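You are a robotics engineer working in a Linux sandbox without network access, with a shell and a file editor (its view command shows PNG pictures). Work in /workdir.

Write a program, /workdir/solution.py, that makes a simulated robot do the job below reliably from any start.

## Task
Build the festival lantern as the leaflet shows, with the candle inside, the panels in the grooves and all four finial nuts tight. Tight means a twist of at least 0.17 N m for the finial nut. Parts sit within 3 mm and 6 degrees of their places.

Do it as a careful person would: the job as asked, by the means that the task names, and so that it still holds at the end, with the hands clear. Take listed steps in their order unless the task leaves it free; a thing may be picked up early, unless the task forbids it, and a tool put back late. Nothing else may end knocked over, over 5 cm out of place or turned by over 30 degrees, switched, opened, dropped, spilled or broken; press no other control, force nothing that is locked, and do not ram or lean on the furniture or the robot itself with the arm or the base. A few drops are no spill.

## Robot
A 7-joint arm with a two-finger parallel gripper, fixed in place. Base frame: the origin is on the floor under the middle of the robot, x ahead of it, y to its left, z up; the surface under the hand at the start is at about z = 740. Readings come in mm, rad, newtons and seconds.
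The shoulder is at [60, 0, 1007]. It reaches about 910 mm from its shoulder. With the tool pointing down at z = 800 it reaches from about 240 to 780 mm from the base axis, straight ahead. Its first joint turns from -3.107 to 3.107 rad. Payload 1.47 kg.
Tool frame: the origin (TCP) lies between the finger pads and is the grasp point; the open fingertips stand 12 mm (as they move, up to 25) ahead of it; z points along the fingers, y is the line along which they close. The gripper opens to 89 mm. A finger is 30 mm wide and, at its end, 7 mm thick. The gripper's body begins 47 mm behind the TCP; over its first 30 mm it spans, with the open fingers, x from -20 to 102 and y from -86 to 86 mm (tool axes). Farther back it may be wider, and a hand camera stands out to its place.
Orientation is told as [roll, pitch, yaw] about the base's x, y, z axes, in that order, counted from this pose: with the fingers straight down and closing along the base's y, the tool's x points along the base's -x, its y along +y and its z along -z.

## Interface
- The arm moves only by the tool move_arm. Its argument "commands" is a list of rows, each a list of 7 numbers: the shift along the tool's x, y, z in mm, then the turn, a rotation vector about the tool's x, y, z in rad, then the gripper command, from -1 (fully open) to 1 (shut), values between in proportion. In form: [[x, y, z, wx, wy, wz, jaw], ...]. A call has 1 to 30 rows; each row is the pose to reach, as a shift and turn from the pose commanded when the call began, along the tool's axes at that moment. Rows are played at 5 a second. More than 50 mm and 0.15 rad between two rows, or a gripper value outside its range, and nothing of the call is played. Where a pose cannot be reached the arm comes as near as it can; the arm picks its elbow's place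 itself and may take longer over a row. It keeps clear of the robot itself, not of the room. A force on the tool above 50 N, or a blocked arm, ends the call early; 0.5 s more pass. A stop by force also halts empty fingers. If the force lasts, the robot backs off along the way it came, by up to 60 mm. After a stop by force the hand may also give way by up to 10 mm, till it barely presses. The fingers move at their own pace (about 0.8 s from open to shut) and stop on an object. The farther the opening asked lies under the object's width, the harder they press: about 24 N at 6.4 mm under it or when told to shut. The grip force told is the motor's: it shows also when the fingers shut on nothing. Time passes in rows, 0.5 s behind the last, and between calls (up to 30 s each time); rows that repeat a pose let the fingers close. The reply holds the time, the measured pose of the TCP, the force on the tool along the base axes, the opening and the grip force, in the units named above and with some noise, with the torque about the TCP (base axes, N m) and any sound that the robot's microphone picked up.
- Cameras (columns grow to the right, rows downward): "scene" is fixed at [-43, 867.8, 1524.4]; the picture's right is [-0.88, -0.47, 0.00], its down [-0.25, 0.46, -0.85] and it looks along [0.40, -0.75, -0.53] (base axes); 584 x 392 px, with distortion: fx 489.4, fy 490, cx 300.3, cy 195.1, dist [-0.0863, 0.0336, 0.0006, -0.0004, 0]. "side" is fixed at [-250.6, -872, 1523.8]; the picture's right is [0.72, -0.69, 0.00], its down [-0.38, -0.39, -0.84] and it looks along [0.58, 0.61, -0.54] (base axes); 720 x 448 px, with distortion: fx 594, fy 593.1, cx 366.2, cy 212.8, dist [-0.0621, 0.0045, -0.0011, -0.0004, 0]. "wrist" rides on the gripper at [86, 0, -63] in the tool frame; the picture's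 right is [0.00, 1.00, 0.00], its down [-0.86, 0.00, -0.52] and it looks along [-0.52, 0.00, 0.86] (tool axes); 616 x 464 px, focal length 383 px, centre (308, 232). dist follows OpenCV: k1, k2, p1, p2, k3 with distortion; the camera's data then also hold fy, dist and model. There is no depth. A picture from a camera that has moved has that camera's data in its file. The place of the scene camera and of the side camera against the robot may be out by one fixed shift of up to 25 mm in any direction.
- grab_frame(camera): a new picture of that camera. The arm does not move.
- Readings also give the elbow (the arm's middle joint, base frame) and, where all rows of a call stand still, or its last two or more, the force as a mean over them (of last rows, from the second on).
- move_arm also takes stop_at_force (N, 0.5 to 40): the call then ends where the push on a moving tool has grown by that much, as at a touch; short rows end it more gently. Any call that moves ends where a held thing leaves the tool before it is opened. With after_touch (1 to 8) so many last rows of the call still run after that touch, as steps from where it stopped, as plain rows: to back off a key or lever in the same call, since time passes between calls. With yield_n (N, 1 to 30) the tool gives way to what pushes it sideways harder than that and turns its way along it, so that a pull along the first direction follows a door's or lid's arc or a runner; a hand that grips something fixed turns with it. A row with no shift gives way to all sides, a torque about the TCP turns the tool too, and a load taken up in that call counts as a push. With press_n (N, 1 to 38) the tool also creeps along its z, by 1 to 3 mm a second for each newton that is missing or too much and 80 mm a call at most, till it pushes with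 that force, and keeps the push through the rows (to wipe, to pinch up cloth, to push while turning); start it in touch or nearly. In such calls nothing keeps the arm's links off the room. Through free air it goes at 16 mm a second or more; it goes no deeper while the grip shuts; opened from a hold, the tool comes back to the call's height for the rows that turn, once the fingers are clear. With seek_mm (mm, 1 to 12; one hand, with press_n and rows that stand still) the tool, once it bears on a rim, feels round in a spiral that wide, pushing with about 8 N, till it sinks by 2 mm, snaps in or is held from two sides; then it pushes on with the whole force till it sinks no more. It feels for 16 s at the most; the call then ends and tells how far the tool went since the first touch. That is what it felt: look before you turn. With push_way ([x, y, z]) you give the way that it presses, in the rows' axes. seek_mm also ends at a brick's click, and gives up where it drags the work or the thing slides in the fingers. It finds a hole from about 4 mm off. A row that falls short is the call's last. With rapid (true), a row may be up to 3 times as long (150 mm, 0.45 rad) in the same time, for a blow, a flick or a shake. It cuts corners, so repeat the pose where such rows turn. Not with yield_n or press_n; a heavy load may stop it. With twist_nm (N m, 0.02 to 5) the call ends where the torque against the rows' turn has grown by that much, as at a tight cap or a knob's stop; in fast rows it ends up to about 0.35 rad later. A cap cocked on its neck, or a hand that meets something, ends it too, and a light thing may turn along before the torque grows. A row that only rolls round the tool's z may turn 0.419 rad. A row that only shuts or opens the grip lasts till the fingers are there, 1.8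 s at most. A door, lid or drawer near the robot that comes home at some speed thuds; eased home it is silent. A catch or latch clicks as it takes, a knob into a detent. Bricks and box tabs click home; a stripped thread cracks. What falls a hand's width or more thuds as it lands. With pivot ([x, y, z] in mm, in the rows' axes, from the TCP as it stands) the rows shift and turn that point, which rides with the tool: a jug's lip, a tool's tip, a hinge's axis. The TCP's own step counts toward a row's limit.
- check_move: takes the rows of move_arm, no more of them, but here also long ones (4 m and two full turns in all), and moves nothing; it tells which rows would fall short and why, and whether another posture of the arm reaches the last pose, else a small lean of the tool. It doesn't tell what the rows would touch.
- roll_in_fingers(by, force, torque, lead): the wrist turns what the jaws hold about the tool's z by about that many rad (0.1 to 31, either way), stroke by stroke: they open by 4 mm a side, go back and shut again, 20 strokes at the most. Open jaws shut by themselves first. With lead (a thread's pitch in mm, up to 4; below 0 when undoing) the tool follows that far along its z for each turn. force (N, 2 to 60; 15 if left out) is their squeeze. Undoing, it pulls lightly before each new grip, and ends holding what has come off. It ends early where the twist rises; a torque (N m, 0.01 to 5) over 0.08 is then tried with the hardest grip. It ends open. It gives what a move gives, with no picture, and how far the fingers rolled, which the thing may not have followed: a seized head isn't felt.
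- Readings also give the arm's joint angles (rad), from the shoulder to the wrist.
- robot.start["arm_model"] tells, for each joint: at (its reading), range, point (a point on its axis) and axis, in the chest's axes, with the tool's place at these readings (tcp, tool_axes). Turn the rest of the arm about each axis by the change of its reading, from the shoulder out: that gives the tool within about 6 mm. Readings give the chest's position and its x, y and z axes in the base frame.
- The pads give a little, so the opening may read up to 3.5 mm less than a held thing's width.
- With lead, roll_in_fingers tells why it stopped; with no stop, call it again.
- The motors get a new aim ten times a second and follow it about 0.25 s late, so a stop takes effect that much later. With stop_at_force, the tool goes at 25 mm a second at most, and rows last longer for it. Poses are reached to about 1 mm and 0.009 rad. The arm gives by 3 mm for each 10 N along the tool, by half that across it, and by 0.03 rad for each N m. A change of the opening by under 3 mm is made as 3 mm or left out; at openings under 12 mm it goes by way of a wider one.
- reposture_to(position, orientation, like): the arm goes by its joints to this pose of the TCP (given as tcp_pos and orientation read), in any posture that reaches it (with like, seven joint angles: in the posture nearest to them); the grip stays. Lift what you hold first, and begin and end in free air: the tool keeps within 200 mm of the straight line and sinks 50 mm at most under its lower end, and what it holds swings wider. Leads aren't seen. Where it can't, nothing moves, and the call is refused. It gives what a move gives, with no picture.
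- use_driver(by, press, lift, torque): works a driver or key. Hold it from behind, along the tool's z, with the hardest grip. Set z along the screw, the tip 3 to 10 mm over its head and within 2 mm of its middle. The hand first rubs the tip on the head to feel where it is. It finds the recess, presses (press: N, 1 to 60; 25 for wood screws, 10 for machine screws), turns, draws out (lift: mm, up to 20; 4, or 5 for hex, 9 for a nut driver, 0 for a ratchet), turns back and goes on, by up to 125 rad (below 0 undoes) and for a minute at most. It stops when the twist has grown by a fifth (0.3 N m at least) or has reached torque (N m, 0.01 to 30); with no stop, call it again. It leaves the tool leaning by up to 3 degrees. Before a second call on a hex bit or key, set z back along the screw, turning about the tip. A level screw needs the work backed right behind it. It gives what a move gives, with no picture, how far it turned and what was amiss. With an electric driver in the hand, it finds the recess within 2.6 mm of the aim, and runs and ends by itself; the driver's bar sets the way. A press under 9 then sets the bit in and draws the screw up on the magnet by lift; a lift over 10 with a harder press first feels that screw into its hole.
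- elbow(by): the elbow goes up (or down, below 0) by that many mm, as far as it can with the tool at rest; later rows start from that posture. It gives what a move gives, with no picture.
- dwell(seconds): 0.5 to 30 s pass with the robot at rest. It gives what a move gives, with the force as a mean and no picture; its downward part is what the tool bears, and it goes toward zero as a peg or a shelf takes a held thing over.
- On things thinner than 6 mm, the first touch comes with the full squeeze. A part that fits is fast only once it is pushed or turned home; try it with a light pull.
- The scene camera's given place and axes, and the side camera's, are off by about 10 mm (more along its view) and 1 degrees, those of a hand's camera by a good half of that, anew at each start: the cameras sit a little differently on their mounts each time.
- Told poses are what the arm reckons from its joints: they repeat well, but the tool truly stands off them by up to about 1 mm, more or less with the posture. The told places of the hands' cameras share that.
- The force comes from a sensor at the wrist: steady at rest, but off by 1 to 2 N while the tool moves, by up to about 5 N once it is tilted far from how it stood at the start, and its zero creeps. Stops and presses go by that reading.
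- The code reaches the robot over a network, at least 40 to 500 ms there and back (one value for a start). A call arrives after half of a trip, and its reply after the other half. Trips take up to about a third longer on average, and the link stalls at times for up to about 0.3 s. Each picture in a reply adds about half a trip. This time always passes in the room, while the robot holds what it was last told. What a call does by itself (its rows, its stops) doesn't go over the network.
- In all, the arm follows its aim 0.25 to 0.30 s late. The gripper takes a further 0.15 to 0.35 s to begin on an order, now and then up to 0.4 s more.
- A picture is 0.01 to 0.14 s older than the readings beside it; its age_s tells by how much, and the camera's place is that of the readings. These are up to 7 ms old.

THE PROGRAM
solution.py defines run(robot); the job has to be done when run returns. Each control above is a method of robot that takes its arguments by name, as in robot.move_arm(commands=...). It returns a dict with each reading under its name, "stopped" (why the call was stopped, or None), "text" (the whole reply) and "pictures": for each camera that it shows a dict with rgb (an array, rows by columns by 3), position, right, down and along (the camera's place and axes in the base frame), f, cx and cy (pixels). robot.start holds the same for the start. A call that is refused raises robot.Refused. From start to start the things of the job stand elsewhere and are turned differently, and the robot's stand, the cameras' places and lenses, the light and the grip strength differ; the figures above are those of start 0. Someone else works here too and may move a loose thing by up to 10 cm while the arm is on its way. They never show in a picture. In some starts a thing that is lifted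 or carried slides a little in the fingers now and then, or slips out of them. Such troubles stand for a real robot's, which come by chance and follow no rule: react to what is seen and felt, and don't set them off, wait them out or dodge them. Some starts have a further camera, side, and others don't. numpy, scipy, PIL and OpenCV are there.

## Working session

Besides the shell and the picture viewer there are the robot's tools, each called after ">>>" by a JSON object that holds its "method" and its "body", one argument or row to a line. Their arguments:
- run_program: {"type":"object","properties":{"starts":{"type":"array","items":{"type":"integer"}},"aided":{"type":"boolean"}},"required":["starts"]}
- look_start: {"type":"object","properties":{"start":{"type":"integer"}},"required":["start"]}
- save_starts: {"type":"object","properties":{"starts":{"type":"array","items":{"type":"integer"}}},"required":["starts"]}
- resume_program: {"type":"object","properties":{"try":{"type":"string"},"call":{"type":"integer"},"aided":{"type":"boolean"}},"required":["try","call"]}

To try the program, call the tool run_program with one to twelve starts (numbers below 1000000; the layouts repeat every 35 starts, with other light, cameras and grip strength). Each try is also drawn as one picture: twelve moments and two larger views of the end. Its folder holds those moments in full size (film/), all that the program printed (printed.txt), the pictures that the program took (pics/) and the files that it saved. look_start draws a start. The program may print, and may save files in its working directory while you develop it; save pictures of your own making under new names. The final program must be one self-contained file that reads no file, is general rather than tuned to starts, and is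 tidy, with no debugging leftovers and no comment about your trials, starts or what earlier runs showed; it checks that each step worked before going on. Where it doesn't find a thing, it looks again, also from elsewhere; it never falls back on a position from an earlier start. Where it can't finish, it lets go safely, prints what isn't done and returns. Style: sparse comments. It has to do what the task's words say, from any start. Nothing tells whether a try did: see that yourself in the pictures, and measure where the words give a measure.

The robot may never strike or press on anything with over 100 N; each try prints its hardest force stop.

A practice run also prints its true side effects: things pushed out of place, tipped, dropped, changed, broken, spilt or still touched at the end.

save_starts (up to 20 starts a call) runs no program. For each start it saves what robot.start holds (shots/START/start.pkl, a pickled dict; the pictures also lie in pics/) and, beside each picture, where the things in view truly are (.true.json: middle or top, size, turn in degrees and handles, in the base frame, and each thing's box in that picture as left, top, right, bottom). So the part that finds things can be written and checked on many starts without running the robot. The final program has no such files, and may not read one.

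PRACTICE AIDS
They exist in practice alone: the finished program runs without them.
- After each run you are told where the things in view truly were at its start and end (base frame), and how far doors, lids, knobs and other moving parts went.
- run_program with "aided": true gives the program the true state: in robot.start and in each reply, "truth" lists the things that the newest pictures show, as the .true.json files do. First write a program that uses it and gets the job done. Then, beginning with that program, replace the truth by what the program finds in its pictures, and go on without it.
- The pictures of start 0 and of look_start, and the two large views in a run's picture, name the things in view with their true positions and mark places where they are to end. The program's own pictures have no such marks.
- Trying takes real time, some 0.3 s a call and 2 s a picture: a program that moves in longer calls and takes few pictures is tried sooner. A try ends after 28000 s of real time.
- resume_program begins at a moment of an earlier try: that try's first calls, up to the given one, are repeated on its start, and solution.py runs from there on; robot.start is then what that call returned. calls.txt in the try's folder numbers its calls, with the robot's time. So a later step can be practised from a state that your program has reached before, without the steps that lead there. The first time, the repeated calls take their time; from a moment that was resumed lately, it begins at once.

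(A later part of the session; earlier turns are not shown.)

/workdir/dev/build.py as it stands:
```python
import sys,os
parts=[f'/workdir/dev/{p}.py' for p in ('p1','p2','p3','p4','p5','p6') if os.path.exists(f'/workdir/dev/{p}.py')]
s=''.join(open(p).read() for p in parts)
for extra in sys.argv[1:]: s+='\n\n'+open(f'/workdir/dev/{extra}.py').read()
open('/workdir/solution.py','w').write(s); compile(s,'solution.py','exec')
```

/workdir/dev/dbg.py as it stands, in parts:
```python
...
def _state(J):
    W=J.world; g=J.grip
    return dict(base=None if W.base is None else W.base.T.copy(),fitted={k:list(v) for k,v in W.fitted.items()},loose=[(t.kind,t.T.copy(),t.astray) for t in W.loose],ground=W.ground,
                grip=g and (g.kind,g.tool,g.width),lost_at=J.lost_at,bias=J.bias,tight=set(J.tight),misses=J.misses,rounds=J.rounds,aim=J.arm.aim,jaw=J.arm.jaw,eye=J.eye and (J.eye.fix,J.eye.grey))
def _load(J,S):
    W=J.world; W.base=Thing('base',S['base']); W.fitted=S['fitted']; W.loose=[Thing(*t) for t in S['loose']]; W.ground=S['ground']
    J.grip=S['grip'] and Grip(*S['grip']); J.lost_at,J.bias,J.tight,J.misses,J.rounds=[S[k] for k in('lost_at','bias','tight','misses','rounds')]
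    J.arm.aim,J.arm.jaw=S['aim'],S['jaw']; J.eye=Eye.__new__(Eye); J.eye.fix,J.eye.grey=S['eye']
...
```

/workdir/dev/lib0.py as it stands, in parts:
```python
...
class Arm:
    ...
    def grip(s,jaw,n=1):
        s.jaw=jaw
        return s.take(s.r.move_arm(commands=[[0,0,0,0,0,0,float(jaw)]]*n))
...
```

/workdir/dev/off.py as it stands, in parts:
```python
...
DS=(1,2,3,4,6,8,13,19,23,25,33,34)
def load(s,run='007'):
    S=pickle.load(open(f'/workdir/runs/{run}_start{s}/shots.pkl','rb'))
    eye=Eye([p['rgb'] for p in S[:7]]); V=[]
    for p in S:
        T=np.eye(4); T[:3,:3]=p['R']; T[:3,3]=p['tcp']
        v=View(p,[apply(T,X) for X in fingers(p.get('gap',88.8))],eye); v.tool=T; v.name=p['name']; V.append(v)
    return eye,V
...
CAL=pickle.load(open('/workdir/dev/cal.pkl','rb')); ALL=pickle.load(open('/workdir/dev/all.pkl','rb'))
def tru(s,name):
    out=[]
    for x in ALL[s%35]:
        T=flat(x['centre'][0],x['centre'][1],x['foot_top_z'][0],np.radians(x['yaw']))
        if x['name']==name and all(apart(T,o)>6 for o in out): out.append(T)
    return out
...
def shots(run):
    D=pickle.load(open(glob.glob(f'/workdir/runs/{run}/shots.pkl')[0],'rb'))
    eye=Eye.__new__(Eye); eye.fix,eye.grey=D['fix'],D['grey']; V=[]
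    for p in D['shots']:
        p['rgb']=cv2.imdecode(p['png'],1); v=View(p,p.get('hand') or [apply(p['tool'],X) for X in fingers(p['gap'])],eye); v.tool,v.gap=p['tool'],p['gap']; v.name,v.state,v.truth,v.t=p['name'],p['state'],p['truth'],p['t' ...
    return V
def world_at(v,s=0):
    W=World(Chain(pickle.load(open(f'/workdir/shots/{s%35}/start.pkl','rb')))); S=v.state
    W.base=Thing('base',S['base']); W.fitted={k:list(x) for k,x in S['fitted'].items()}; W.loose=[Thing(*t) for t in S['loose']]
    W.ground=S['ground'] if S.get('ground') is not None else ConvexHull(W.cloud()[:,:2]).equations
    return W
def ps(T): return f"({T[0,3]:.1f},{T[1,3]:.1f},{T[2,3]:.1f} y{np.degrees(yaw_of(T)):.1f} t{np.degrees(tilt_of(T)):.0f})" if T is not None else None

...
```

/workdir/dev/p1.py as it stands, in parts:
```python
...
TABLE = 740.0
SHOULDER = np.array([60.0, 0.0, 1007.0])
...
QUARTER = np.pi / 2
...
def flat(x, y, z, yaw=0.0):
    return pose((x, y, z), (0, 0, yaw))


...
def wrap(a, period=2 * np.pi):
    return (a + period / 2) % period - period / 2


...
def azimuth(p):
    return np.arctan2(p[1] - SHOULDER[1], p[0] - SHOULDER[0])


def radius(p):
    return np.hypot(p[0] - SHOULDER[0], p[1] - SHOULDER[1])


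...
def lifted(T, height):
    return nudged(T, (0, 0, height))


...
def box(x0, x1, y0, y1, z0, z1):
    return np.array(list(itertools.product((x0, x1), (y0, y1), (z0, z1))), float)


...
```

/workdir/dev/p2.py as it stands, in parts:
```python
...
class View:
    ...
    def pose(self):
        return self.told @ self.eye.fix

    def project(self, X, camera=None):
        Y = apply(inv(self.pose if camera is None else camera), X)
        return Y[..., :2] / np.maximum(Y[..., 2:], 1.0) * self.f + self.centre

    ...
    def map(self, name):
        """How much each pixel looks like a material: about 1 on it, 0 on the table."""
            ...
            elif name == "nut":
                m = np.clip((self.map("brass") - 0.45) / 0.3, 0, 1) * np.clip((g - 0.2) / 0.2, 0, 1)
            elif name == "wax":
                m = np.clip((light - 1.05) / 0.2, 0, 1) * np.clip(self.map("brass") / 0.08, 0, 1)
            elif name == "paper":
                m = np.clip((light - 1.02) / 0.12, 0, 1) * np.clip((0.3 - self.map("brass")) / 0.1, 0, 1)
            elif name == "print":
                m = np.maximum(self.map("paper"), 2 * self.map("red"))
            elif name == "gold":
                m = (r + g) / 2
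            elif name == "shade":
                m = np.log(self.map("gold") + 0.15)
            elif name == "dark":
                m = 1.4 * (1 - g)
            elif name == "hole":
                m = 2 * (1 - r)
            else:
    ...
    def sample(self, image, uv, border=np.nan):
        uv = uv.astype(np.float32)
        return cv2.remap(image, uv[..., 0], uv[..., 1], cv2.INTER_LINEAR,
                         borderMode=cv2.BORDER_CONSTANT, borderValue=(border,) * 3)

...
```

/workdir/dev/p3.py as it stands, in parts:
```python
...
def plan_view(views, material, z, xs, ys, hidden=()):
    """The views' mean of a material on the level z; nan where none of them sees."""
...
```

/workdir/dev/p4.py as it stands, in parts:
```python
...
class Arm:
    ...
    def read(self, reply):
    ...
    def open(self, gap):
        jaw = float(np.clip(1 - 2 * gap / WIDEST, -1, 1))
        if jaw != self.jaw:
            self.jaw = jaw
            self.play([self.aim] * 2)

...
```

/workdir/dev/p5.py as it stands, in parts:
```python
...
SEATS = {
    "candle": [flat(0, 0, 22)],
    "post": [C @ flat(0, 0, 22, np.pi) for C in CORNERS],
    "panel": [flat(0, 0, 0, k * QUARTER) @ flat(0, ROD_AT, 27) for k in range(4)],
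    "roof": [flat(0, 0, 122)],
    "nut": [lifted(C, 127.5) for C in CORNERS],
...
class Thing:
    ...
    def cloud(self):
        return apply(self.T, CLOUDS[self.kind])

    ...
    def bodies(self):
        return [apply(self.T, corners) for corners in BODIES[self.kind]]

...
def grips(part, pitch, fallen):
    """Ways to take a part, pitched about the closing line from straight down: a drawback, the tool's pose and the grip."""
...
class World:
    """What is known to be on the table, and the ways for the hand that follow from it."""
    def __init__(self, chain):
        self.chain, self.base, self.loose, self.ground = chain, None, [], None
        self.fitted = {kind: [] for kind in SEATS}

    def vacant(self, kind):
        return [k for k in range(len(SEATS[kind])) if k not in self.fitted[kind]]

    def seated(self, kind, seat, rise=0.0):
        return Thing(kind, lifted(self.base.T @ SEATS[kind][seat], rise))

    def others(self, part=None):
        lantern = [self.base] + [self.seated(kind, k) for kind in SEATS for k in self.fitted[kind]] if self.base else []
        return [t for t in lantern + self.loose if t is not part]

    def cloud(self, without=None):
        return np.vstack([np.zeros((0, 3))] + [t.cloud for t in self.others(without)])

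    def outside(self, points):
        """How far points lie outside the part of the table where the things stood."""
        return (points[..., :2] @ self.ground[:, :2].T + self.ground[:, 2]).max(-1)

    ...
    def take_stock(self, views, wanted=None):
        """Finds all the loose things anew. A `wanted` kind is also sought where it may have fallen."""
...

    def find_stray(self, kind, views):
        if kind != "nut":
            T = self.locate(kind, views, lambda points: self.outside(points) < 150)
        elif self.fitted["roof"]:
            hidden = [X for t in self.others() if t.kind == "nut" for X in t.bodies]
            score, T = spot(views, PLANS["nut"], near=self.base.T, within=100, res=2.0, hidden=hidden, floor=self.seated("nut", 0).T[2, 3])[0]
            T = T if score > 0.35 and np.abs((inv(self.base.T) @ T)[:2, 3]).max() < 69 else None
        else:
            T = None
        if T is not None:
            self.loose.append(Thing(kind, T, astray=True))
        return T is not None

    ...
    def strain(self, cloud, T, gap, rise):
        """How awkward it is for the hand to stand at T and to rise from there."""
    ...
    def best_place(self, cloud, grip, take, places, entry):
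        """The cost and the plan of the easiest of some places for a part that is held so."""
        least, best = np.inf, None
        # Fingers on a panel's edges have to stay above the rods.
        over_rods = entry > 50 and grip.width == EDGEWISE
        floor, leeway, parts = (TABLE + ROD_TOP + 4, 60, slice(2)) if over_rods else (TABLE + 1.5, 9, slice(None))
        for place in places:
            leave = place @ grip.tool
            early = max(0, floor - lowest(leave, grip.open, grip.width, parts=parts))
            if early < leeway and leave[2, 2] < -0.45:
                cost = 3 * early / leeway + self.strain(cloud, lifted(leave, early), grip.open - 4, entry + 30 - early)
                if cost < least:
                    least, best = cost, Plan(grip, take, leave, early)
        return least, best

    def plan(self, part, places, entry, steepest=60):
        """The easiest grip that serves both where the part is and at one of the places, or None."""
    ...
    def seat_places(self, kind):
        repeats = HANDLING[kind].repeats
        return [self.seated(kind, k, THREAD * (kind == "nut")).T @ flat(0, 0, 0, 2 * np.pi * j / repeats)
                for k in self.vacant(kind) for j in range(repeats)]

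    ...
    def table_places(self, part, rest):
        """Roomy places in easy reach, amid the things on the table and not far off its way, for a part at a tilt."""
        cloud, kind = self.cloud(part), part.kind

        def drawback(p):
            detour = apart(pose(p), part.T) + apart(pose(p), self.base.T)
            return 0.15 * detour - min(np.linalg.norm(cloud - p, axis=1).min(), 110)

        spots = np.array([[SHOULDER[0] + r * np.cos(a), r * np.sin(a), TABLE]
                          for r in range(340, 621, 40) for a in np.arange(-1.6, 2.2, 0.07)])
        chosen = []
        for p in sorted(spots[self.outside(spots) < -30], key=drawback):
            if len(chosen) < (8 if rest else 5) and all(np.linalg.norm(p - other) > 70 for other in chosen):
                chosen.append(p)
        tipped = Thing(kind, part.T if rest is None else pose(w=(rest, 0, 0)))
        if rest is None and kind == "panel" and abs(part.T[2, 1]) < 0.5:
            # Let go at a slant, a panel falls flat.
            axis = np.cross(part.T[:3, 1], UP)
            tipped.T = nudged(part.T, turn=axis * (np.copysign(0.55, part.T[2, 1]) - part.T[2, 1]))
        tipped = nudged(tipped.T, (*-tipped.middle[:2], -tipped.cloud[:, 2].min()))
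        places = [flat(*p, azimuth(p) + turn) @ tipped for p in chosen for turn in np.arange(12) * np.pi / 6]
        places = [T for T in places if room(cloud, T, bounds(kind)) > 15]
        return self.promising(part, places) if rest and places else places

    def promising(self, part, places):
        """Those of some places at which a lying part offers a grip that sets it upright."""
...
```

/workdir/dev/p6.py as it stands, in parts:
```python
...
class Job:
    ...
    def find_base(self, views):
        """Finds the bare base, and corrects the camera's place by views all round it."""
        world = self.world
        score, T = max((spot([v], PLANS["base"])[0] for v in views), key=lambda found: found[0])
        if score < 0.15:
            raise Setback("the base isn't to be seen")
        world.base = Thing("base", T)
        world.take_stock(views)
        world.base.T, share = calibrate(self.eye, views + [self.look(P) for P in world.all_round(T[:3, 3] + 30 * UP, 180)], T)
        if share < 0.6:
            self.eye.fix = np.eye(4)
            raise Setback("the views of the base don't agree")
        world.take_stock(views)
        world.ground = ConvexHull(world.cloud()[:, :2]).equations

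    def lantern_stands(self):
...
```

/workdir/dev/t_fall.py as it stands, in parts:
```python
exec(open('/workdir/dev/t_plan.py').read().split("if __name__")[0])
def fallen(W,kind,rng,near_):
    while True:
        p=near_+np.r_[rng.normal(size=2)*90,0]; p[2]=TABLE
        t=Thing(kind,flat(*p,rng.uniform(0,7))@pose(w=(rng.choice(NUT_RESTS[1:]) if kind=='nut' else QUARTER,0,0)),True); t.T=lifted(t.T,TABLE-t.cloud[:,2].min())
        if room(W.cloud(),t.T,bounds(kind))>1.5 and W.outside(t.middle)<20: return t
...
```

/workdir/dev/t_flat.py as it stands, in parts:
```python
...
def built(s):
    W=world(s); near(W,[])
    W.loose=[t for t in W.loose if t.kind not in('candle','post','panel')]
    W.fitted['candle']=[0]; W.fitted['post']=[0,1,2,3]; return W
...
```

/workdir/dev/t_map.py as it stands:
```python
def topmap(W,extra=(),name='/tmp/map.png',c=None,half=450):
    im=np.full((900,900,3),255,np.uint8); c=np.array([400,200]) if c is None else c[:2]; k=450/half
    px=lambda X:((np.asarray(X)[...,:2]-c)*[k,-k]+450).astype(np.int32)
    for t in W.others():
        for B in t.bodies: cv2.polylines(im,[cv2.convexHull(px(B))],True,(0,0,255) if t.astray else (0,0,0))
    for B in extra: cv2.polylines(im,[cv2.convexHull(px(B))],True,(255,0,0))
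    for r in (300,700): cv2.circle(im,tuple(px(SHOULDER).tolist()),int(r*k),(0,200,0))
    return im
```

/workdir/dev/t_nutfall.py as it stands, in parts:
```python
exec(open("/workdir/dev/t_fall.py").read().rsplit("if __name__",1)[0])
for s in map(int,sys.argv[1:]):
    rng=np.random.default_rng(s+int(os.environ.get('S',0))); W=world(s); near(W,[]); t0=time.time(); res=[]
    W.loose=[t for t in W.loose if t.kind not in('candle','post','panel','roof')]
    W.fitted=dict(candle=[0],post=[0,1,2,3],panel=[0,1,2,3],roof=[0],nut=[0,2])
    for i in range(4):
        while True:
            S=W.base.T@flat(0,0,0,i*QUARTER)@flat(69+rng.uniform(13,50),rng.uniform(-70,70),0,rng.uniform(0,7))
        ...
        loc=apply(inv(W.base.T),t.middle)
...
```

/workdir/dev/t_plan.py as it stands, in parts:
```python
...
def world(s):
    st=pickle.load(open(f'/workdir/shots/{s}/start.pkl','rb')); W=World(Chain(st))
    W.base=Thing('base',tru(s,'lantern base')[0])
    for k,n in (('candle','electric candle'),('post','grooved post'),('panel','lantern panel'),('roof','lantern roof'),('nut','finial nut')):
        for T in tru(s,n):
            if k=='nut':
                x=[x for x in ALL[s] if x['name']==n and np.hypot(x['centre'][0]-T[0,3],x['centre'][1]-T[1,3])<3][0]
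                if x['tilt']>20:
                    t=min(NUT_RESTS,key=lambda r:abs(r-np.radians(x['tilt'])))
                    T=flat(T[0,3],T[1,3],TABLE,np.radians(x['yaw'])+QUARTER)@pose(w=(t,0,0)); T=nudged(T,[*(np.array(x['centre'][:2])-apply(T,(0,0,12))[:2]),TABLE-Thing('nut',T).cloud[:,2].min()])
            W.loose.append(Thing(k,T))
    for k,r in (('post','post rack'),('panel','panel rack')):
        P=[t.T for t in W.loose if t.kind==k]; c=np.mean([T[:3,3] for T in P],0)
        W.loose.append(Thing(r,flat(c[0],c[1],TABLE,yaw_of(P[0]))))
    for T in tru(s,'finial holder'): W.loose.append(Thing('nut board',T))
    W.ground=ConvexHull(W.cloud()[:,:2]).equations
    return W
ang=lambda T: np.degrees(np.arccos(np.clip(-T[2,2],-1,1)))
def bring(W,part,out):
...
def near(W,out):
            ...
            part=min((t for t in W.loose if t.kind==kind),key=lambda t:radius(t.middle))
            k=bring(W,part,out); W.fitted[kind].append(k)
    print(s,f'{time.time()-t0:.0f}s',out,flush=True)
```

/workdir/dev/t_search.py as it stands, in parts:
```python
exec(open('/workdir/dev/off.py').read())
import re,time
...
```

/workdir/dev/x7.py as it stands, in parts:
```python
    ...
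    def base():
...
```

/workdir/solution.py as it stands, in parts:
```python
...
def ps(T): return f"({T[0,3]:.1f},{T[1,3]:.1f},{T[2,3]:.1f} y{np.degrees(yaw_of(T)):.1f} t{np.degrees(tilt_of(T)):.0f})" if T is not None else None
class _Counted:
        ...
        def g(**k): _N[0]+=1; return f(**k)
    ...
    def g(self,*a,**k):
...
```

```bash
cd /workdir && (timeout 560 python3 dev/t_nutfall.py 7 0 3 5 2 1 > /tmp/a.txt 2>&1 &) ; (timeout 200 python3 dev/t_plan.py 1 2 4 6 9 11 13 19 23 25 31 33 34; timeout 360 python3 dev/t_fall.py candle,post,panel 18 19 20 21 22 23 24 25 26 27 28 29 ) > /tmp/b.txt 2>&1; sleep 2; cat /tmp/a.txt /tmp/b.txt
```

```text
7 65s d30 r650 t138: NOROUTE t138:50/50 t138:10/10 t138:0/0 t138:0/0 t138:0/0 t138:0/0 FAIL | d24 r497 t0: seat:20/20 | d42 r462 t138: t90:40/24 t0:60/30 seat:0/0 | d24 r557 t42: t42:20/20 t0:0/42 seat:0/0
0 23s d37 r556 t0: seat:10/10 | d43 r552 t0: seat:10/10 | d42 r430 t42: t0:50/26 seat:0/0 | d15 r474 t138: t138:60/60 t90:0/48 t0:60/30 seat:0/0
3 28s d14 r454 t90: drag t42:15/50 t0:0/42 seat:0/0 | d25 r348 t42: t0:60/19 seat:0/0 | d26 r277 t42: STUCK FAIL | d48 r462 t42: t0:22/21 seat:0/0
5 36s d37 r585 t90: t90:10/10 t0:60/30 seat:0/0 | d17 r631 t42: STUCK FAIL | d28 r599 t90: t90:10/10 t0:60/30 seat:0/0 | d51 r418 t90: t42:30/18 t0:0/42 seat:0/0
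2 34s d18 r503 t42: t42:50/50 t0:0/42 seat:0/0 | d35 r686 t0: NOWAYTO seat:10/10 | d32 r645 t138: t138:10/10 t138:0/0 t90:30/20 t0:60/30 seat:0/0 | d35 r534 t90: t42:30/25 t0:0/42 seat:0/0
1 68s d39 r533 t138: t90:20/29 t0:60/30 seat:0/0 | d21 r626 t138: t138:20/20 t90:10/38 t0:60/30 seat:0/0 | d30 r697 t138: drag t138:50/50 t90:0/48 t0:60/30 seat:0/0 | d27 r605 t138: t138:20/20 t90:10/38 t0:60/30 seat:0/0
1 17s ['drag 114/-0 p0', 'panel p10/10 w3 e0', 'roof p10/10 w22 e0', 'nut ferry r724 t138->42 p60/36', 'nut ferry r460 t42->0 p0/42']
2 18s ['roof p40/40 w22 e0', 'nut ferry r569 t138->42 p60/36', 'nut ferry r580 t42->0 p0/42', 'nut p20/20 w24 e0']
4 11s ['roof p10/10 w22 e0']
6 13s ['nut ferry r524 t42->0 p0/42']
9 12s ['drag 77/-0 p0', 'panel p20/20 w83 e45', 'roof p10/10 w22 e0', 'nut p20/20 w24 e0']
11 12s ['drag 34/-0 p0', 'panel p10/10 w83 e44', 'roof p10/10 w22 e0', 'nut p10/10 w24 e0', 'nut p10/10 w24 e0']
13 16s ['panel p10/10 w83 e44', 'roof p20/20 w22 e0', 'nut ferry r724 t90->42 p15/50', 'nut ferry r620 t42->0 p22/21', 'nut p30/30 w24 e0']
19 10s ['post p20/20 w20 e0', 'post p20/20 w20 e0', 'nut p10/10 w24 e0']
23 11s ['drag 27/-0 p0', 'panel p10/10 w3 e0', 'roof p10/10 w22 e0', 'nut ferry r847 t0->0 p40/40']
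25 11s ['panel p10/10 w83 e44', 'roof p30/30 w22 e0', 'nut p10/10 w24 e0', 'nut p20/20 w24 e0']
31 11s ['drag 97/-0 p0', 'roof p10/10 w22 e0', 'nut p10/10 w24 e0', 'nut p30/30 w24 e0']
33 18s ['candle p10/10 w38 e0', 'roof p10/10 w22 e0', 'nut ferry r673 t138->90 p0/48', 'nut ferry r620 t90->0 p60/30', 'nut p30/30 w24 e0', 'nut p30/30 w24 e0']
34 13s ['drag 38/0 p0', 'nut ferry r654 t42->0 p0/42', 'nut p10/10 w24 e0']
18 8s ca1 t0:30/60 seat:0/0 | po4 t90:10/10 t0:30/60 seat:0/0 | po1 t0:30/60 seat:0/0 | pa4 seat:30/60 | pa1 t90:0/0 seat:30/60
19 5s ca1 t0:30/60 seat:0/0 | po4 t0:30/60 seat:0/0 | po1 t0:30/60 seat:0/0 | pa4 drag t90:0/0 seat:30/60 | pa1 seat:30/60
20 4s ca1 t0:30/60 seat:0/0 | po4 t0:30/60 seat:0/0 | po1 t0:30/60 seat:0/0 | pa4 seat:30/60 | pa1 seat:30/60
21 12s ca1 t90:15/15 t90:0/0 t90:0/0 t0:52/40 seat:0/0 | po4 t90:0/0 t0:30/60 seat:0/0 | po1 t0:30/60 seat:0/0 | pa4 t90:0/0 seat:30/60 | pa1 t90:0/0 seat:40/50
22 7s ca1 t0:30/60 seat:0/0 | po4 t90:0/0 t0:30/60 seat:0/0 | po1 t0:30/60 seat:0/0 | pa4 t90:0/0 seat:30/60 | pa1 seat:30/60
23 9s ca1 drag t90:18/18 t0:30/60 seat:0/0 | po4 t90:0/0 t0:30/60 seat:0/0 | po1 t0:30/60 seat:0/0 | pa4 seat:30/60 | pa1 drag t90:10/10 seat:40/50
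24 8s ca1 t90:0/0 t0:30/60 seat:0/0 | po4 t0:30/60 seat:0/0 | po1 t90:0/0 t0:30/60 seat:0/0 | pa4 seat:30/60 | pa1 t90:0/0 seat:30/60
25 15s ca1 t90:10/10 t0:30/60 seat:0/0 | po4 t0:30/60 seat:0/0 | po1 t0:30/60 seat:0/0 | pa4 t90:0/0 seat:30/60 | pa1 t90:20/20 t90:0/0 t90:0/0 t90:0/0 t90:0/0 t90:0/0 FAIL
26 4s ca1 t0:30/60 seat:0/0 | po4 t0:30/60 seat:0/0 | po1 t0:30/60 seat:0/0 | pa4 seat:30/60 | pa1 seat:30/60
27 5s ca1 t90:18/18 t0:30/60 seat:0/0 | po4 t90:10/10 t0:30/60 seat:0/0 | po1 t0:30/60 seat:0/0 | pa4 seat:30/60 | pa1 seat:30/60
28 24s ca1 t90:15/15 t90:15/15 t90:15/15 t90:15/15 t90:15/15 t90:15/15 FAIL | po4 t90:0/0 t0:30/60 seat:0/0 | po1 t90:10/10 t0:30/60 seat:0/0 | pa4 t90:0/0 t90:0/0 t90:0/0 t90:0/0 t90:0/0 t90:0/0 FAIL | pa1 t90:0/0 t90:0/0 t90:0/0 seat:50/40
29 9s ca1 t0:30/60 seat:0/0 | po4 t90:0/0 t0:30/60 seat:0/0 | po1 t90:10/10 t0:30/60 seat:0/0 | pa4 t90:0/0 seat:30/60 | pa1 t90:10/10 seat:50/40
```

```bash
cd /workdir && cat > /tmp/t.py <<'EOF'
exec(open("/workdir/dev/t_fall.py").read().rsplit("if __name__",1)[0]); exec(open("/workdir/dev/t_map.py").read())
ims=[]
for s,kk,n in ((28,'panel',4),(25,'panel',1),(28,'candle',1),(21,'candle',1)):
    rng=np.random.default_rng(s); W=world(s); near(W,[]); kinds=['candle','post','panel']
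    for kind in SEATS:
        while W.vacant(kind):
            part=min((t for t in W.loose if t.kind==kind),key=lambda t:radius(t.middle)); W.loose.remove(part)
            if kind in kinds and len(W.vacant(kind)) in (1,4):
                f=fallen(W,kind,rng,0.7*part.middle+0.3*W.base.middle)
                if kind==kk and len(W.vacant(kind))==n:
                    W.loose.append(f); good=W.table_places(f,QUARTER); pr=W.promising; W.promising=lambda a,b:b; al=W.table_places(f,QUARTER); del W.promising
                    im=topmap(W,[Thing(kind,T).bodies[0] for T in good]+[Thing(kind,T).middle+box(-2,2,-2,2,0,0) for T in al]+[W.cloud()]); print(s,ps(f.T),len(al),len(good)); W.loose.remove(f); ims.append(cv2.resize(im,None,fx=.55,fy=.55,interpolation=cv2.INTER_AREA))
            W.fitted[kind].append(int(rng.choice(W.vacant(kind))))
cv2.imwrite('/tmp/m.png',np.vstack([np.hstack(ims[:2]),np.hstack(ims[2:])]))
EOF
python3 /tmp/t.py
```

```text
28 (554.8,242.9,741.5 y-149.1 t90) 14 0
25 (551.2,514.3,741.5 y154.5 t90) 24 0
28 (209.3,684.8,759.0 y-31.9 t90) 24 0
21 (323.1,455.5,759.0 y-75.3 t90) 48 0
```

View /tmp/m.png

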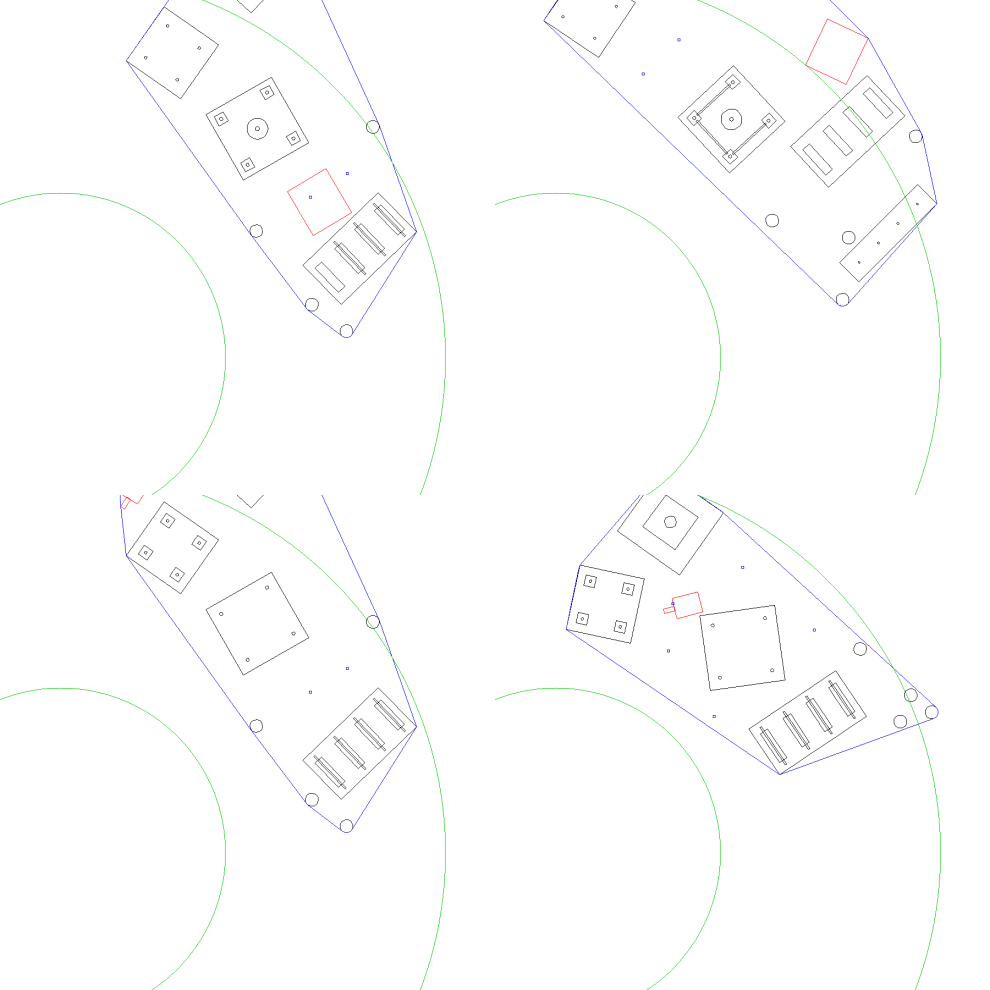

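```bash
cd /workdir && cat > /tmp/t.py <<'EOF'
exec(open("/workdir/dev/t_fall.py").read().rsplit("if __name__",1)[0]); exec(open("/workdir/dev/t_map.py").read())
print(sorted({x['name'] for s in ALL for x in ALL[s]}))
print([ (s,[(x['centre'],x['yaw']) for x in ALL[s] if 'leaf' in x['name'] or 'instr' in x['name']][:1]) for s in (7,14,3,28)])
ims=[]
for run in ('025_start7','025_start14','023_start3','023_start12'):
    V=shots(run); W=world_at(V[14],int(run.split('start')[1]))
    xs,ys=np.arange(-200,1100,2.6),np.arange(900,-600,-2.6)
    grid=np.stack([*np.meshgrid(xs,ys),np.full((len(ys),len(xs)),TABLE)],-1)
    acc=[v.sample(v.rgb.astype(np.float32),v.project(grid)) for v in V[:11]]
    im=np.nan_to_num(np.nanmedian(acc,0)).astype(np.uint8)[...,::-1].copy()
    im[np.abs(W.outside(grid))<2]=(255,0,0); r=np.hypot(grid[...,0]-60,grid[...,1]); im[(np.abs(r-340)<1.5)|(np.abs(r-620)<1.5)]=(0,200,0)
    ims.append(im); print([ps(t.T) for t in W.loose if t.kind=='leaflet'])
cv2.imwrite('/tmp/m.png',np.vstack([np.hstack(ims[:2]),np.hstack(ims[2:])]))
EOF
python3 /tmp/t.py 2>&1 | grep -v -i warn
```

```text
  im=np.nan_to_num(np.nanmedian(acc,0)).astype(np.uint8)[...,::-1].copy()
['electric candle', 'finial holder', 'finial nut', 'grooved post', 'lantern base', 'lantern panel', 'lantern roof', 'panel holder', 'post holder']
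[(7, []), (14, []), (3, []), (28, [])]
['(606.0,452.0,740.0 y-43.7 t0)']
['(658.0,464.0,740.0 y-41.4 t0)']
['(670.0,-188.0,740.0 y-98.7 t0)']
['(570.0,524.0,740.0 y-39.1 t0)']
```

View /tmp/m.png

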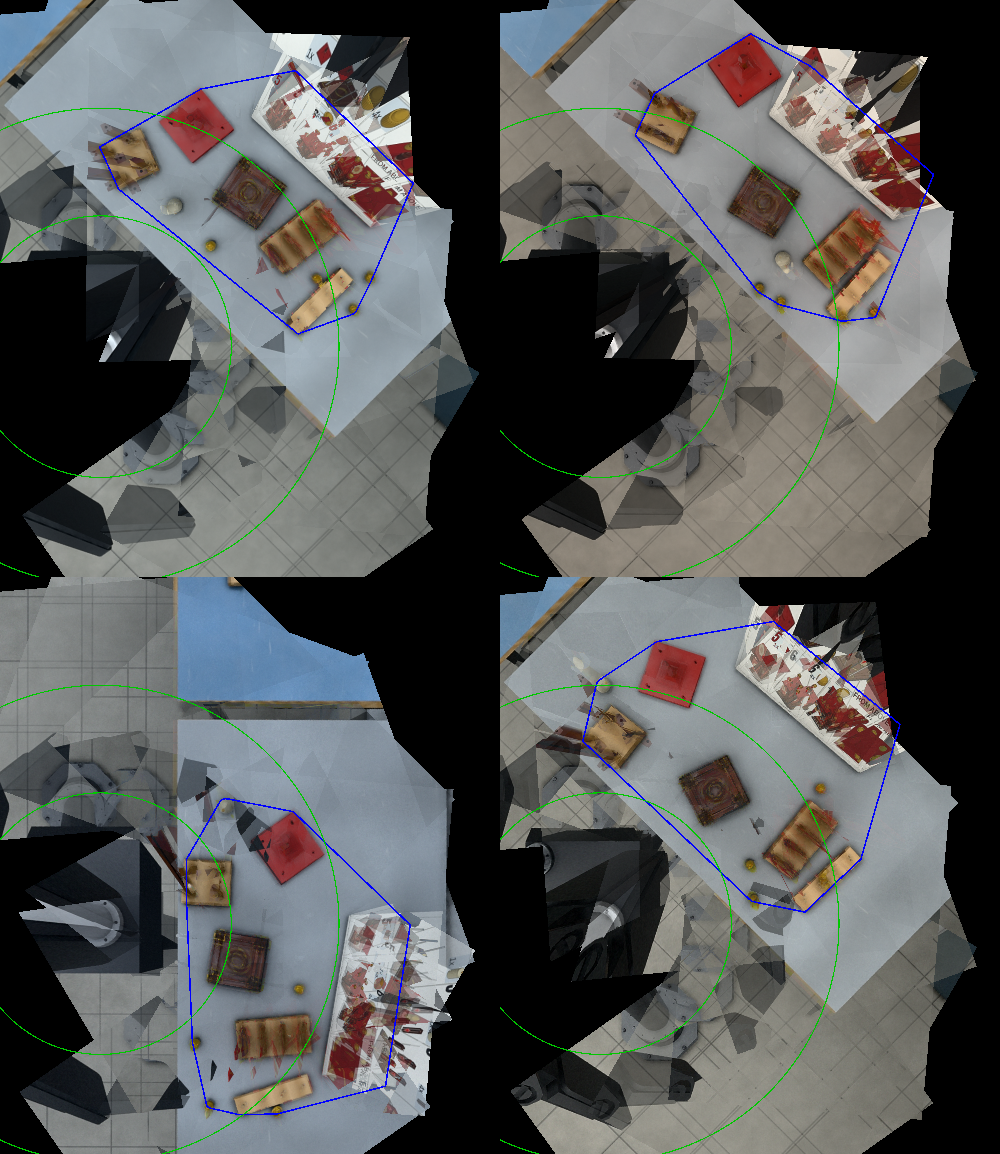

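```bash
cd /workdir && python3 - <<'EOF'
def rep(a,b):
    global s
    assert s.count(a)==1,a
    s=s.replace(a,b)
p='dev/p2.py'; s=open(p).read()
rep('''            elif name == "gold":''','''            elif name == "table":
                m = np.clip((0.055 - np.abs(r - b) / (r + b + 0.1)) / 0.02, 0, 1) * (np.abs(light - 1) < 0.3)
            elif name == "gold":''')
open(p,'w').write(s)
p='dev/p5.py'; s=open(p).read()
rep('''        self.chain, self.base, self.loose, self.ground = chain, None, [], None
''','''        self.chain, self.loose = chain, []
        self.base = self.ground = self.spots = None
''')
rep('''    def find_stray(self, kind, views):''','''    def find_ground(self, views):
        """Notes where the things stand, and the spots in easy reach that lie amid them or well inside the bare table."""
        self.ground = ConvexHull(self.cloud()[:, :2]).equations
        xs, ys = np.arange(-250, 1050, 5), np.arange(-900, 1000, 5)
        grid = np.stack([*np.meshgrid(xs, ys), np.full((len(ys), len(xs)), TABLE)], -1)
        bare = plan_view(views, "table", TABLE, xs, ys, [X for t in self.others() for X in t.bodies]) > 0.7
        beyond = self.outside(grid)
        table = cv2.medianBlur((bare | (beyond < 12)).astype(np.uint8), 5)
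        inside = (beyond < -30) | ((cv2.distanceTransform(table, cv2.DIST_L2, 5) > 13) & (beyond < 160))
        self.spots = np.array([p for p in grid[::6, ::6][inside[::6, ::6]] if 330 < radius(p) < 630])

    def find_stray(self, kind, views):''')
rep('''            return 0.15 * detour - min(np.linalg.norm(cloud - p, axis=1).min(), 110)

        spots = np.array([[SHOULDER[0] + r * np.cos(a), r * np.sin(a), TABLE]
                          for r in range(340, 621, 40) for a in np.arange(-1.6, 2.2, 0.07)])
        chosen = []
        for p in sorted(spots[self.outside(spots) < -30], key=drawback):
''','''            return 0.15 * detour + 0.2 * max(0, self.outside(p)) - min(np.linalg.norm(cloud - p, axis=1).min(), 110)

        chosen = []
        for p in sorted(self.spots, key=drawback):
''')
rep("(8 if rest else 5)","(10 if rest else 5)")
rep('''        """Roomy places in easy reach, amid the things on the table and not far off its way, for a part at a tilt."""''','''        """Roomy places on the table, not far off its way, for a part at a tilt."""''')
open(p,'w').write(s)
p='dev/p6.py'; s=open(p).read()
rep('''        world.ground = ConvexHull(world.cloud()[:, :2]).equations
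''','''        world.find_ground(views)
''')
open(p,'w').write(s)
p='dev/dbg.py'; s=open(p).read()
rep("ground=W.ground,","ground=W.ground,spots=W.spots,"); rep("W.ground=S['ground']","W.ground=S['ground']; W.spots=S['spots']")
open(p,'w').write(s)
p='dev/off.py'; s=open(p).read()
rep("    return W\n","    W.spots=S.get('spots')\n    return W\n")
open(p,'w').write(s)
EOF
cat > /tmp/t.py <<'EOF'
exec(open("/workdir/dev/off.py").read())
ims=[]; out={}
for s in DS:
    eye,V=load(s); eye.fix=CAL[s][0] if isinstance(CAL[s],tuple) else CAL[s]
    W=World(None); W.base=Thing('base',tru(s,'lantern base')[0]); V=V[:7]; W.take_stock(V); W.find_ground(V)
    xs,ys=np.arange(-100,1000,4.),np.arange(900,-600,-4.)
    grid=np.stack([*np.meshgrid(xs,ys),np.full((len(ys),len(xs)),TABLE)],-1)
    acc=[v.sample(v.rgb.astype(np.float32),v.project(grid)) for v in V]
    im=np.nan_to_num(np.nanmedian(acc,0)).astype(np.uint8)[...,::-1].copy()
    im[np.abs(W.outside(grid))<2.5]=(255,0,0)
    for p in W.spots: cv2.circle(im,(int((p[0]+100)/4),int((900-p[1])/4)),1,(0,255,0) if W.outside(p)<-30 else (255,0,255),-1)
    ims.append(im); out[s]=(W.spots,W.ground,[t.T for t in W.loose if t.kind=='leaflet'])
pickle.dump(out,open('/workdir/dev/ground.pkl','wb'))
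cv2.imwrite('/tmp/m.png',np.vstack([np.hstack(ims[k:k+4]) for k in (0,4,8)]))
EOF
python3 /tmp/t.py 2>&1 | grep -v -i warn
```

```text
  im=np.nan_to_num(np.nanmedian(acc,0)).astype(np.uint8)[...,::-1].copy()
```

View /tmp/m.png

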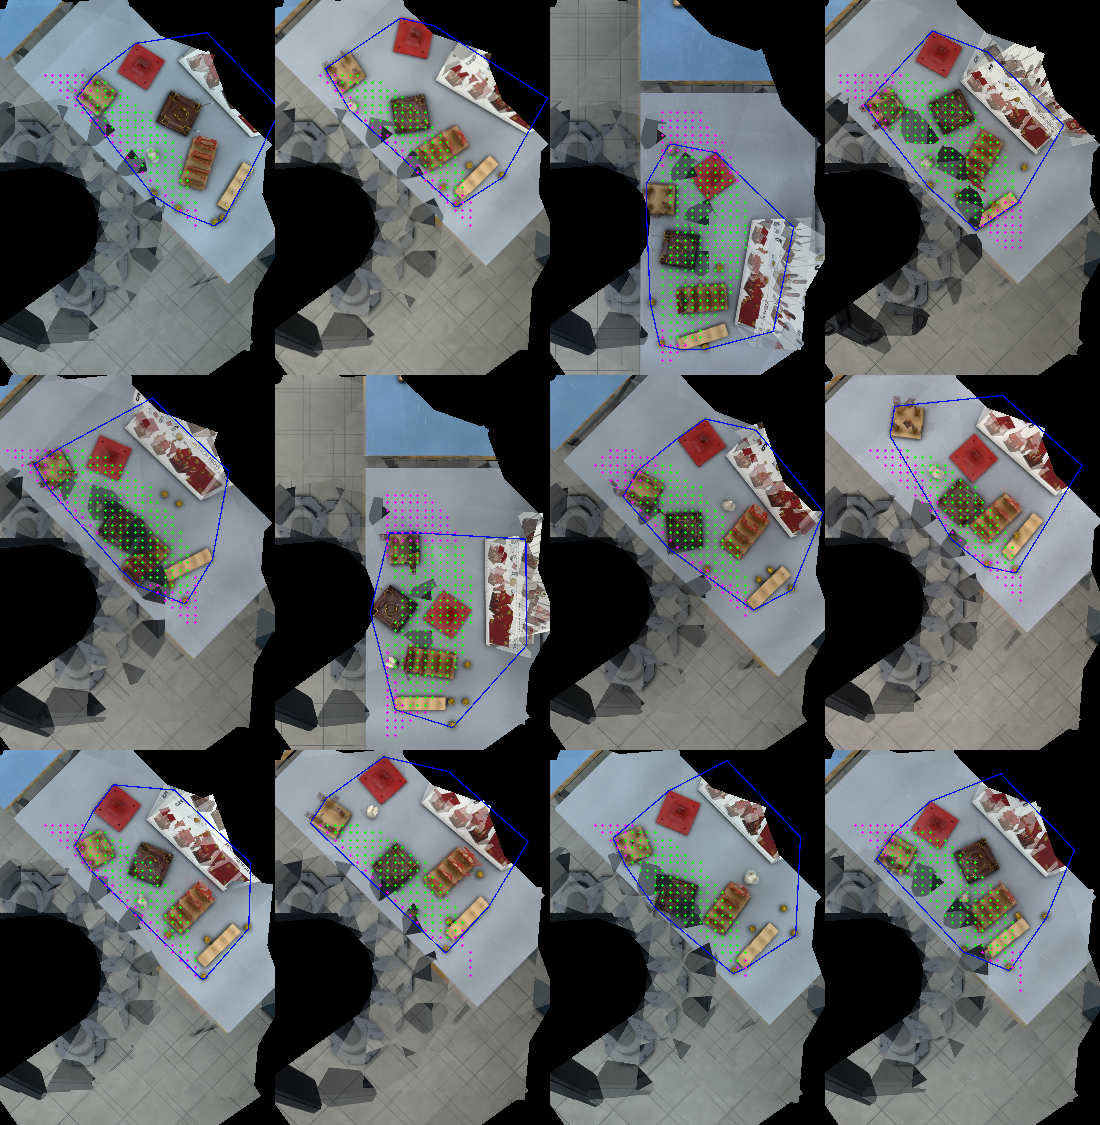

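```bash
cd /workdir && sed -i 's/if 330 < radius(p) < 630\])/if 330 < radius(p) < 675])/' dev/p5.py && python3 /tmp/t.py >/dev/null 2>&1; python3 - <<'EOF'
p='/workdir/dev/t_plan.py'; s=open(p).read()
s=s.replace('''    W.ground=ConvexHull(W.cloud()[:,:2]).equations
''','''    W.ground=ConvexHull(W.cloud()[:,:2]).equations; G=pickle.load(open('/workdir/dev/ground.pkl','rb'))
    W.spots=np.array([[x,y,TABLE] for x in range(-250,1050,30) for y in range(-900,1000,30) if 330<radius((x,y))<675 and W.outside(np.array([x,y,0.]))<-10])
    if s in G: W.spots,W.ground=G[s][:2]; W.loose+=[Thing('leaflet',T) for T in G[s][2]]
''')
open(p,'w').write(s)
EOF
cat > /tmp/f.py <<'EOF'
import sys
n=0
for l in sys.stdin:
    s=l.split()[0]
    for c in l.strip().split(' | '):
        n+=1
        if any(k in c for k in('FAIL','NO','STUCK')) or c.count('/')>3: print(s,c)
print(n,'cases')
EOF
(S=1 timeout 560 python3 dev/t_fall.py candle,post,panel,nut 1 2 3 4 6 8 13 19 23 25 33 34 28 21 > /tmp/a.txt 2>&1 &) ; S=2 timeout 560 python3 dev/t_fall.py candle,post,panel,nut 28 21 1 2 3 4 6 8 13 19 23 25 33 34 > /tmp/b.txt 2>&1; sleep 15; cat /tmp/a.txt /tmp/b.txt | python3 /tmp/f.py
```

```text
6 nu4 t138:0/0 t42:60/36 t0:10/32 seat:0/0
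19 nu4 t138:20/20 t90:0/48 t0:60/30 seat:0/0
23 po4 drag drag drag drag drag drag FAIL
23 nu1 STUCK FAIL
25 25 24s ca1 drag t90:10/10 t90:0/0 t0:40/50 seat:0/0
28 pa1 t90:10/10 t90:0/0 t90:0/0 t90:0/0 t90:0/0 t90:0/0 FAIL
13 nu4 t138:10/10 t90:10/38 t0:60/30 seat:0/0
13 nu1 t138:0/0 t90:0/48 t0:60/30 seat:0/0
19 po4 STUCK FAIL
25 pa1 t90:0/0 t90:0/0 t90:0/0 t90:0/0 t90:0/0 t90:0/0 FAIL
182 cases
```

```bash
cd /workdir && cat > /tmp/t2.py <<'EOF'
exec(open("/workdir/dev/t_flat.py").read().rsplit("if __name__",1)[0])
for s in map(int,sys.argv[1:]):
    W=built(s); out=[]
    P=Thing('panel',flat(500,0,741.5,0)@pose(w=(QUARTER,0,0))@pose((0,0,-47)))
    G={(p,int(np.sign(g.tool[0,1]))):g for p in range(-60,61,10) for d,T,g in grips(P,np.radians(p),False) if abs(p)>=30}
    for k in range(4):
        W.fitted['panel']=[j for j in range(4) if j!=k]; cloud=W.cloud()
        S=W.seated('panel',k); a=np.degrees(wrap(np.arctan2(*(S.middle-W.base.middle)[1::-1])-azimuth(W.base.middle)))
        out.append(f'{a:.0f}:'+','.join(f"{p}" for (p,sd),g in G.items() if W.best_place(cloud,g,None,W.seat_places('panel'),95)[1])+f' n{len(W.table_places(P,QUARTER))}')
    print(s,f'r{radius(W.base.middle):.0f}',out,flush=True)
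EOF
(python3 /tmp/t2.py 25 28 10 1 2 3 4 6 > /tmp/a.txt &); python3 /tmp/t2.py 8 13 19 23 33 34 7 14 > /tmp/b.txt; sleep 4; cat /tmp/a.txt /tmp/b.txt
```

```text
25 r538 ['79:-30,30,40,50,60 n29', '169:50,60 n12', '-101:-30,30,40,50,60 n29', '-11:60 n4']
28 r549 ['161:50,60 n0', '-109:-30,30,40,50,60 n5', '-19:50,60 n0', '71:-30,30,40,50,60 n5']
10 r506 ['-180:50,60 n7', '-90:-30,30,40,50,60 n14', '0: n0', '90:-30,30,40,50,60 n14']
1 r604 ['-69:-30,30,40,50,60 n19', '21:50,60 n15', '111:-30,30,40,50,60 n19', '-159:50,60 n15']
2 r584 ['-40:40,50,60 n14', '50:-30,30,40,50,60 n21', '140:40,50,60 n14', '-130:-30,30,40,50,60 n21']
3 r372 ['95:-30,30,40,50,60 n36', '-175:30,40,50,60 n32', '-85:-30,30,40,50,60 n36', '5:30,40,50,60 n32']
4 r570 ['-26:50,60 n21', '64:-30,30,40,50,60 n45', '154:50,60 n21', '-116:-30,30,40,50,60 n45']
6 r433 ['107:-30,30,40,50,60 n30', '-163:30,40,50,60 n29', '-73:-30,30,40,50,60 n30', '17:50,60 n12']
8 r317 ['-30:-30,30,40,50,60 n46', '60:-30,30,40,50,60 n46', '150:-30,30,40,50,60 n46', '-120:-30,30,40,50,60 n46']
13 r470 ['146:-30,30,40,50,60 n21', '-124:-30,30,40,50,60 n21', '-34:50,60 n10', '56:-30,30,40,50,60 n21']
19 r545 ['-89:-30,30,40,50,60 n26', '1: n0', '91:-30,30,40,50,60 n26', '-179:60 n11']
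23 r600 ['-159:50,60 n14', '-69:-30,30,40,50,60 n20', '21:50,60 n14', '111:-30,30,40,50,60 n20']
33 r466 ['-151:-30,30,40,50,60 n17', '-61:-30,30,40,50,60 n17', '29:50,60 n4', '119:-30,30,40,50,60 n17']
34 r604 ['-110:-30,30,40,50,60 n38', '-20:50,60 n19', '70:-30,30,40,50,60 n38', '160:50,60 n19']
7 r558 ['100:-30,30,40,50,60 n6', '-170:60 n1', '-80:-30,30,40,50,60 n6', '10:60 n1']
14 r566 ['-72:-30,30,40,50,60 n15', '18:50,60 n12', '108:-30,30,40,50,60 n15', '-162:50,60 n12']
```

```bash
cd /workdir && python3 - <<'EOF'
def rep(a,b):
    global s
    assert s.count(a)==1,a
    s=s.replace(a,b)
p='dev/p5.py'; s=open(p).read()
rep('''                cost = 3 * early / leeway + self.strain(cloud, lifted(leave, early), grip.open - 4, entry + 30 - early)
''','''                cost = 3 * early / leeway + self.strain(cloud, lifted(leave, early), grip.open - 4, entry + 30 - early)
                if entry and grip.kind == "panel":
                    # The far side first, then the near one: a fallen panel goes in best at the flanks.
                    bearing = np.cos(np.arctan2(*(place - self.base.T)[1::-1, 3]) - azimuth(self.base.middle))
                    cost += 2 - 1.5 * abs(bearing) - 0.5 * bearing
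''')
open(p,'w').write(s)
p='dev/t_fall.py'; s=open(p).read()
rep("W.fitted[kind].append(int(rng.choice(W.vacant(kind))))","W.fitted[kind].append(min(W.vacant(kind),key=lambda k:(lambda b:-1.5*abs(b)-0.5*b)(np.cos(np.arctan2(*(W.seated(kind,k).T-W.base.T)[1::-1,3])-azimuth(W.base.middle)))) if kind=='panel' else int(rng.choice(W.vacant(kind))))")
open(p,'w').write(s)
p='dev/t_plan.py'; s=open(p).read()
rep("k=bring(W,part,out); W.fitted[kind].append(k)","k=bring(W,part,out); W.fitted[kind].append(k); kind=='panel' and out.append(round(radius(W.seated(kind,k).middle)-radius(W.base.middle)))")
open(p,'w').write(s)
EOF
(timeout 300 python3 dev/t_plan.py 0 3 5 7 9 10 11 13 19 25 28 > /tmp/a.txt 2>&1 &) ; S=3 timeout 300 python3 dev/t_fall.py panel $(seq 0 34) > /tmp/b.txt 2>&1; cat /tmp/a.txt; cat /tmp/b.txt | python3 /tmp/f.py
```

```text
0 11s [36, 34, -34, -32]
3 12s [48, -48, 7, -1]
5 13s [46, -46, 14, -11, 'nut p10/10 w24 e0', 'nut p10/10 w24 e0']
7 11s [47, -47, 10, -6, 'nut p10/10 w24 e0']
9 12s ['drag 77/-0 p0', 43, 23, -43, 'panel p20/20 w83 e45', -19, 'roof p10/10 w22 e0', 'nut p20/20 w24 e0']
10 10s [48, -48, 3, 2]
11 12s ['drag 34/-0 p0', 41, 27, -40, 'panel p10/10 w83 e44', -24, 'roof p10/10 w22 e0', 'nut p10/10 w24 e0', 'nut p10/10 w24 e0']
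13 18s [41, 28, -39, 'panel p10/10 w83 e44', -25, 'roof p20/20 w22 e0', 'nut ferry r724 t90->42 p15/50', 'nut ferry r673 t42->0 p0/42', 'nut p30/30 w24 e0']
19 11s ['post p20/20 w20 e0', 'post p20/20 w20 e0', 48, -48, 3, 1, 'nut p10/10 w24 e0']
25 11s [47, -47, 11, 'panel p10/10 w83 e44', -7, 'roof p30/30 w22 e0', 'nut p10/10 w24 e0', 'nut p20/20 w24 e0']
28 12s [46, -45, 18, -14, 'roof p30/30 w22 e0']
1 pa1 drag drag drag drag drag drag FAIL
11 pa1 drag drag drag drag drag drag FAIL
70 cases
```

```bash
cd /workdir
cat > dev/c1.py <<'EOF'
NOSCREW=True; CAP=2100; STOP={16:9}
DROPS={16:{('panel',0):[.25],('panel',2):[.2],('panel',3):[.45]},
       15:{('roof',0):[.5],('nut',0):[.3],('nut',1):[.7],('nut',2):[.85],('nut',3):[1]}}
EOF
python3 dev/build.py dbg c1
```

```text
(no output)
```

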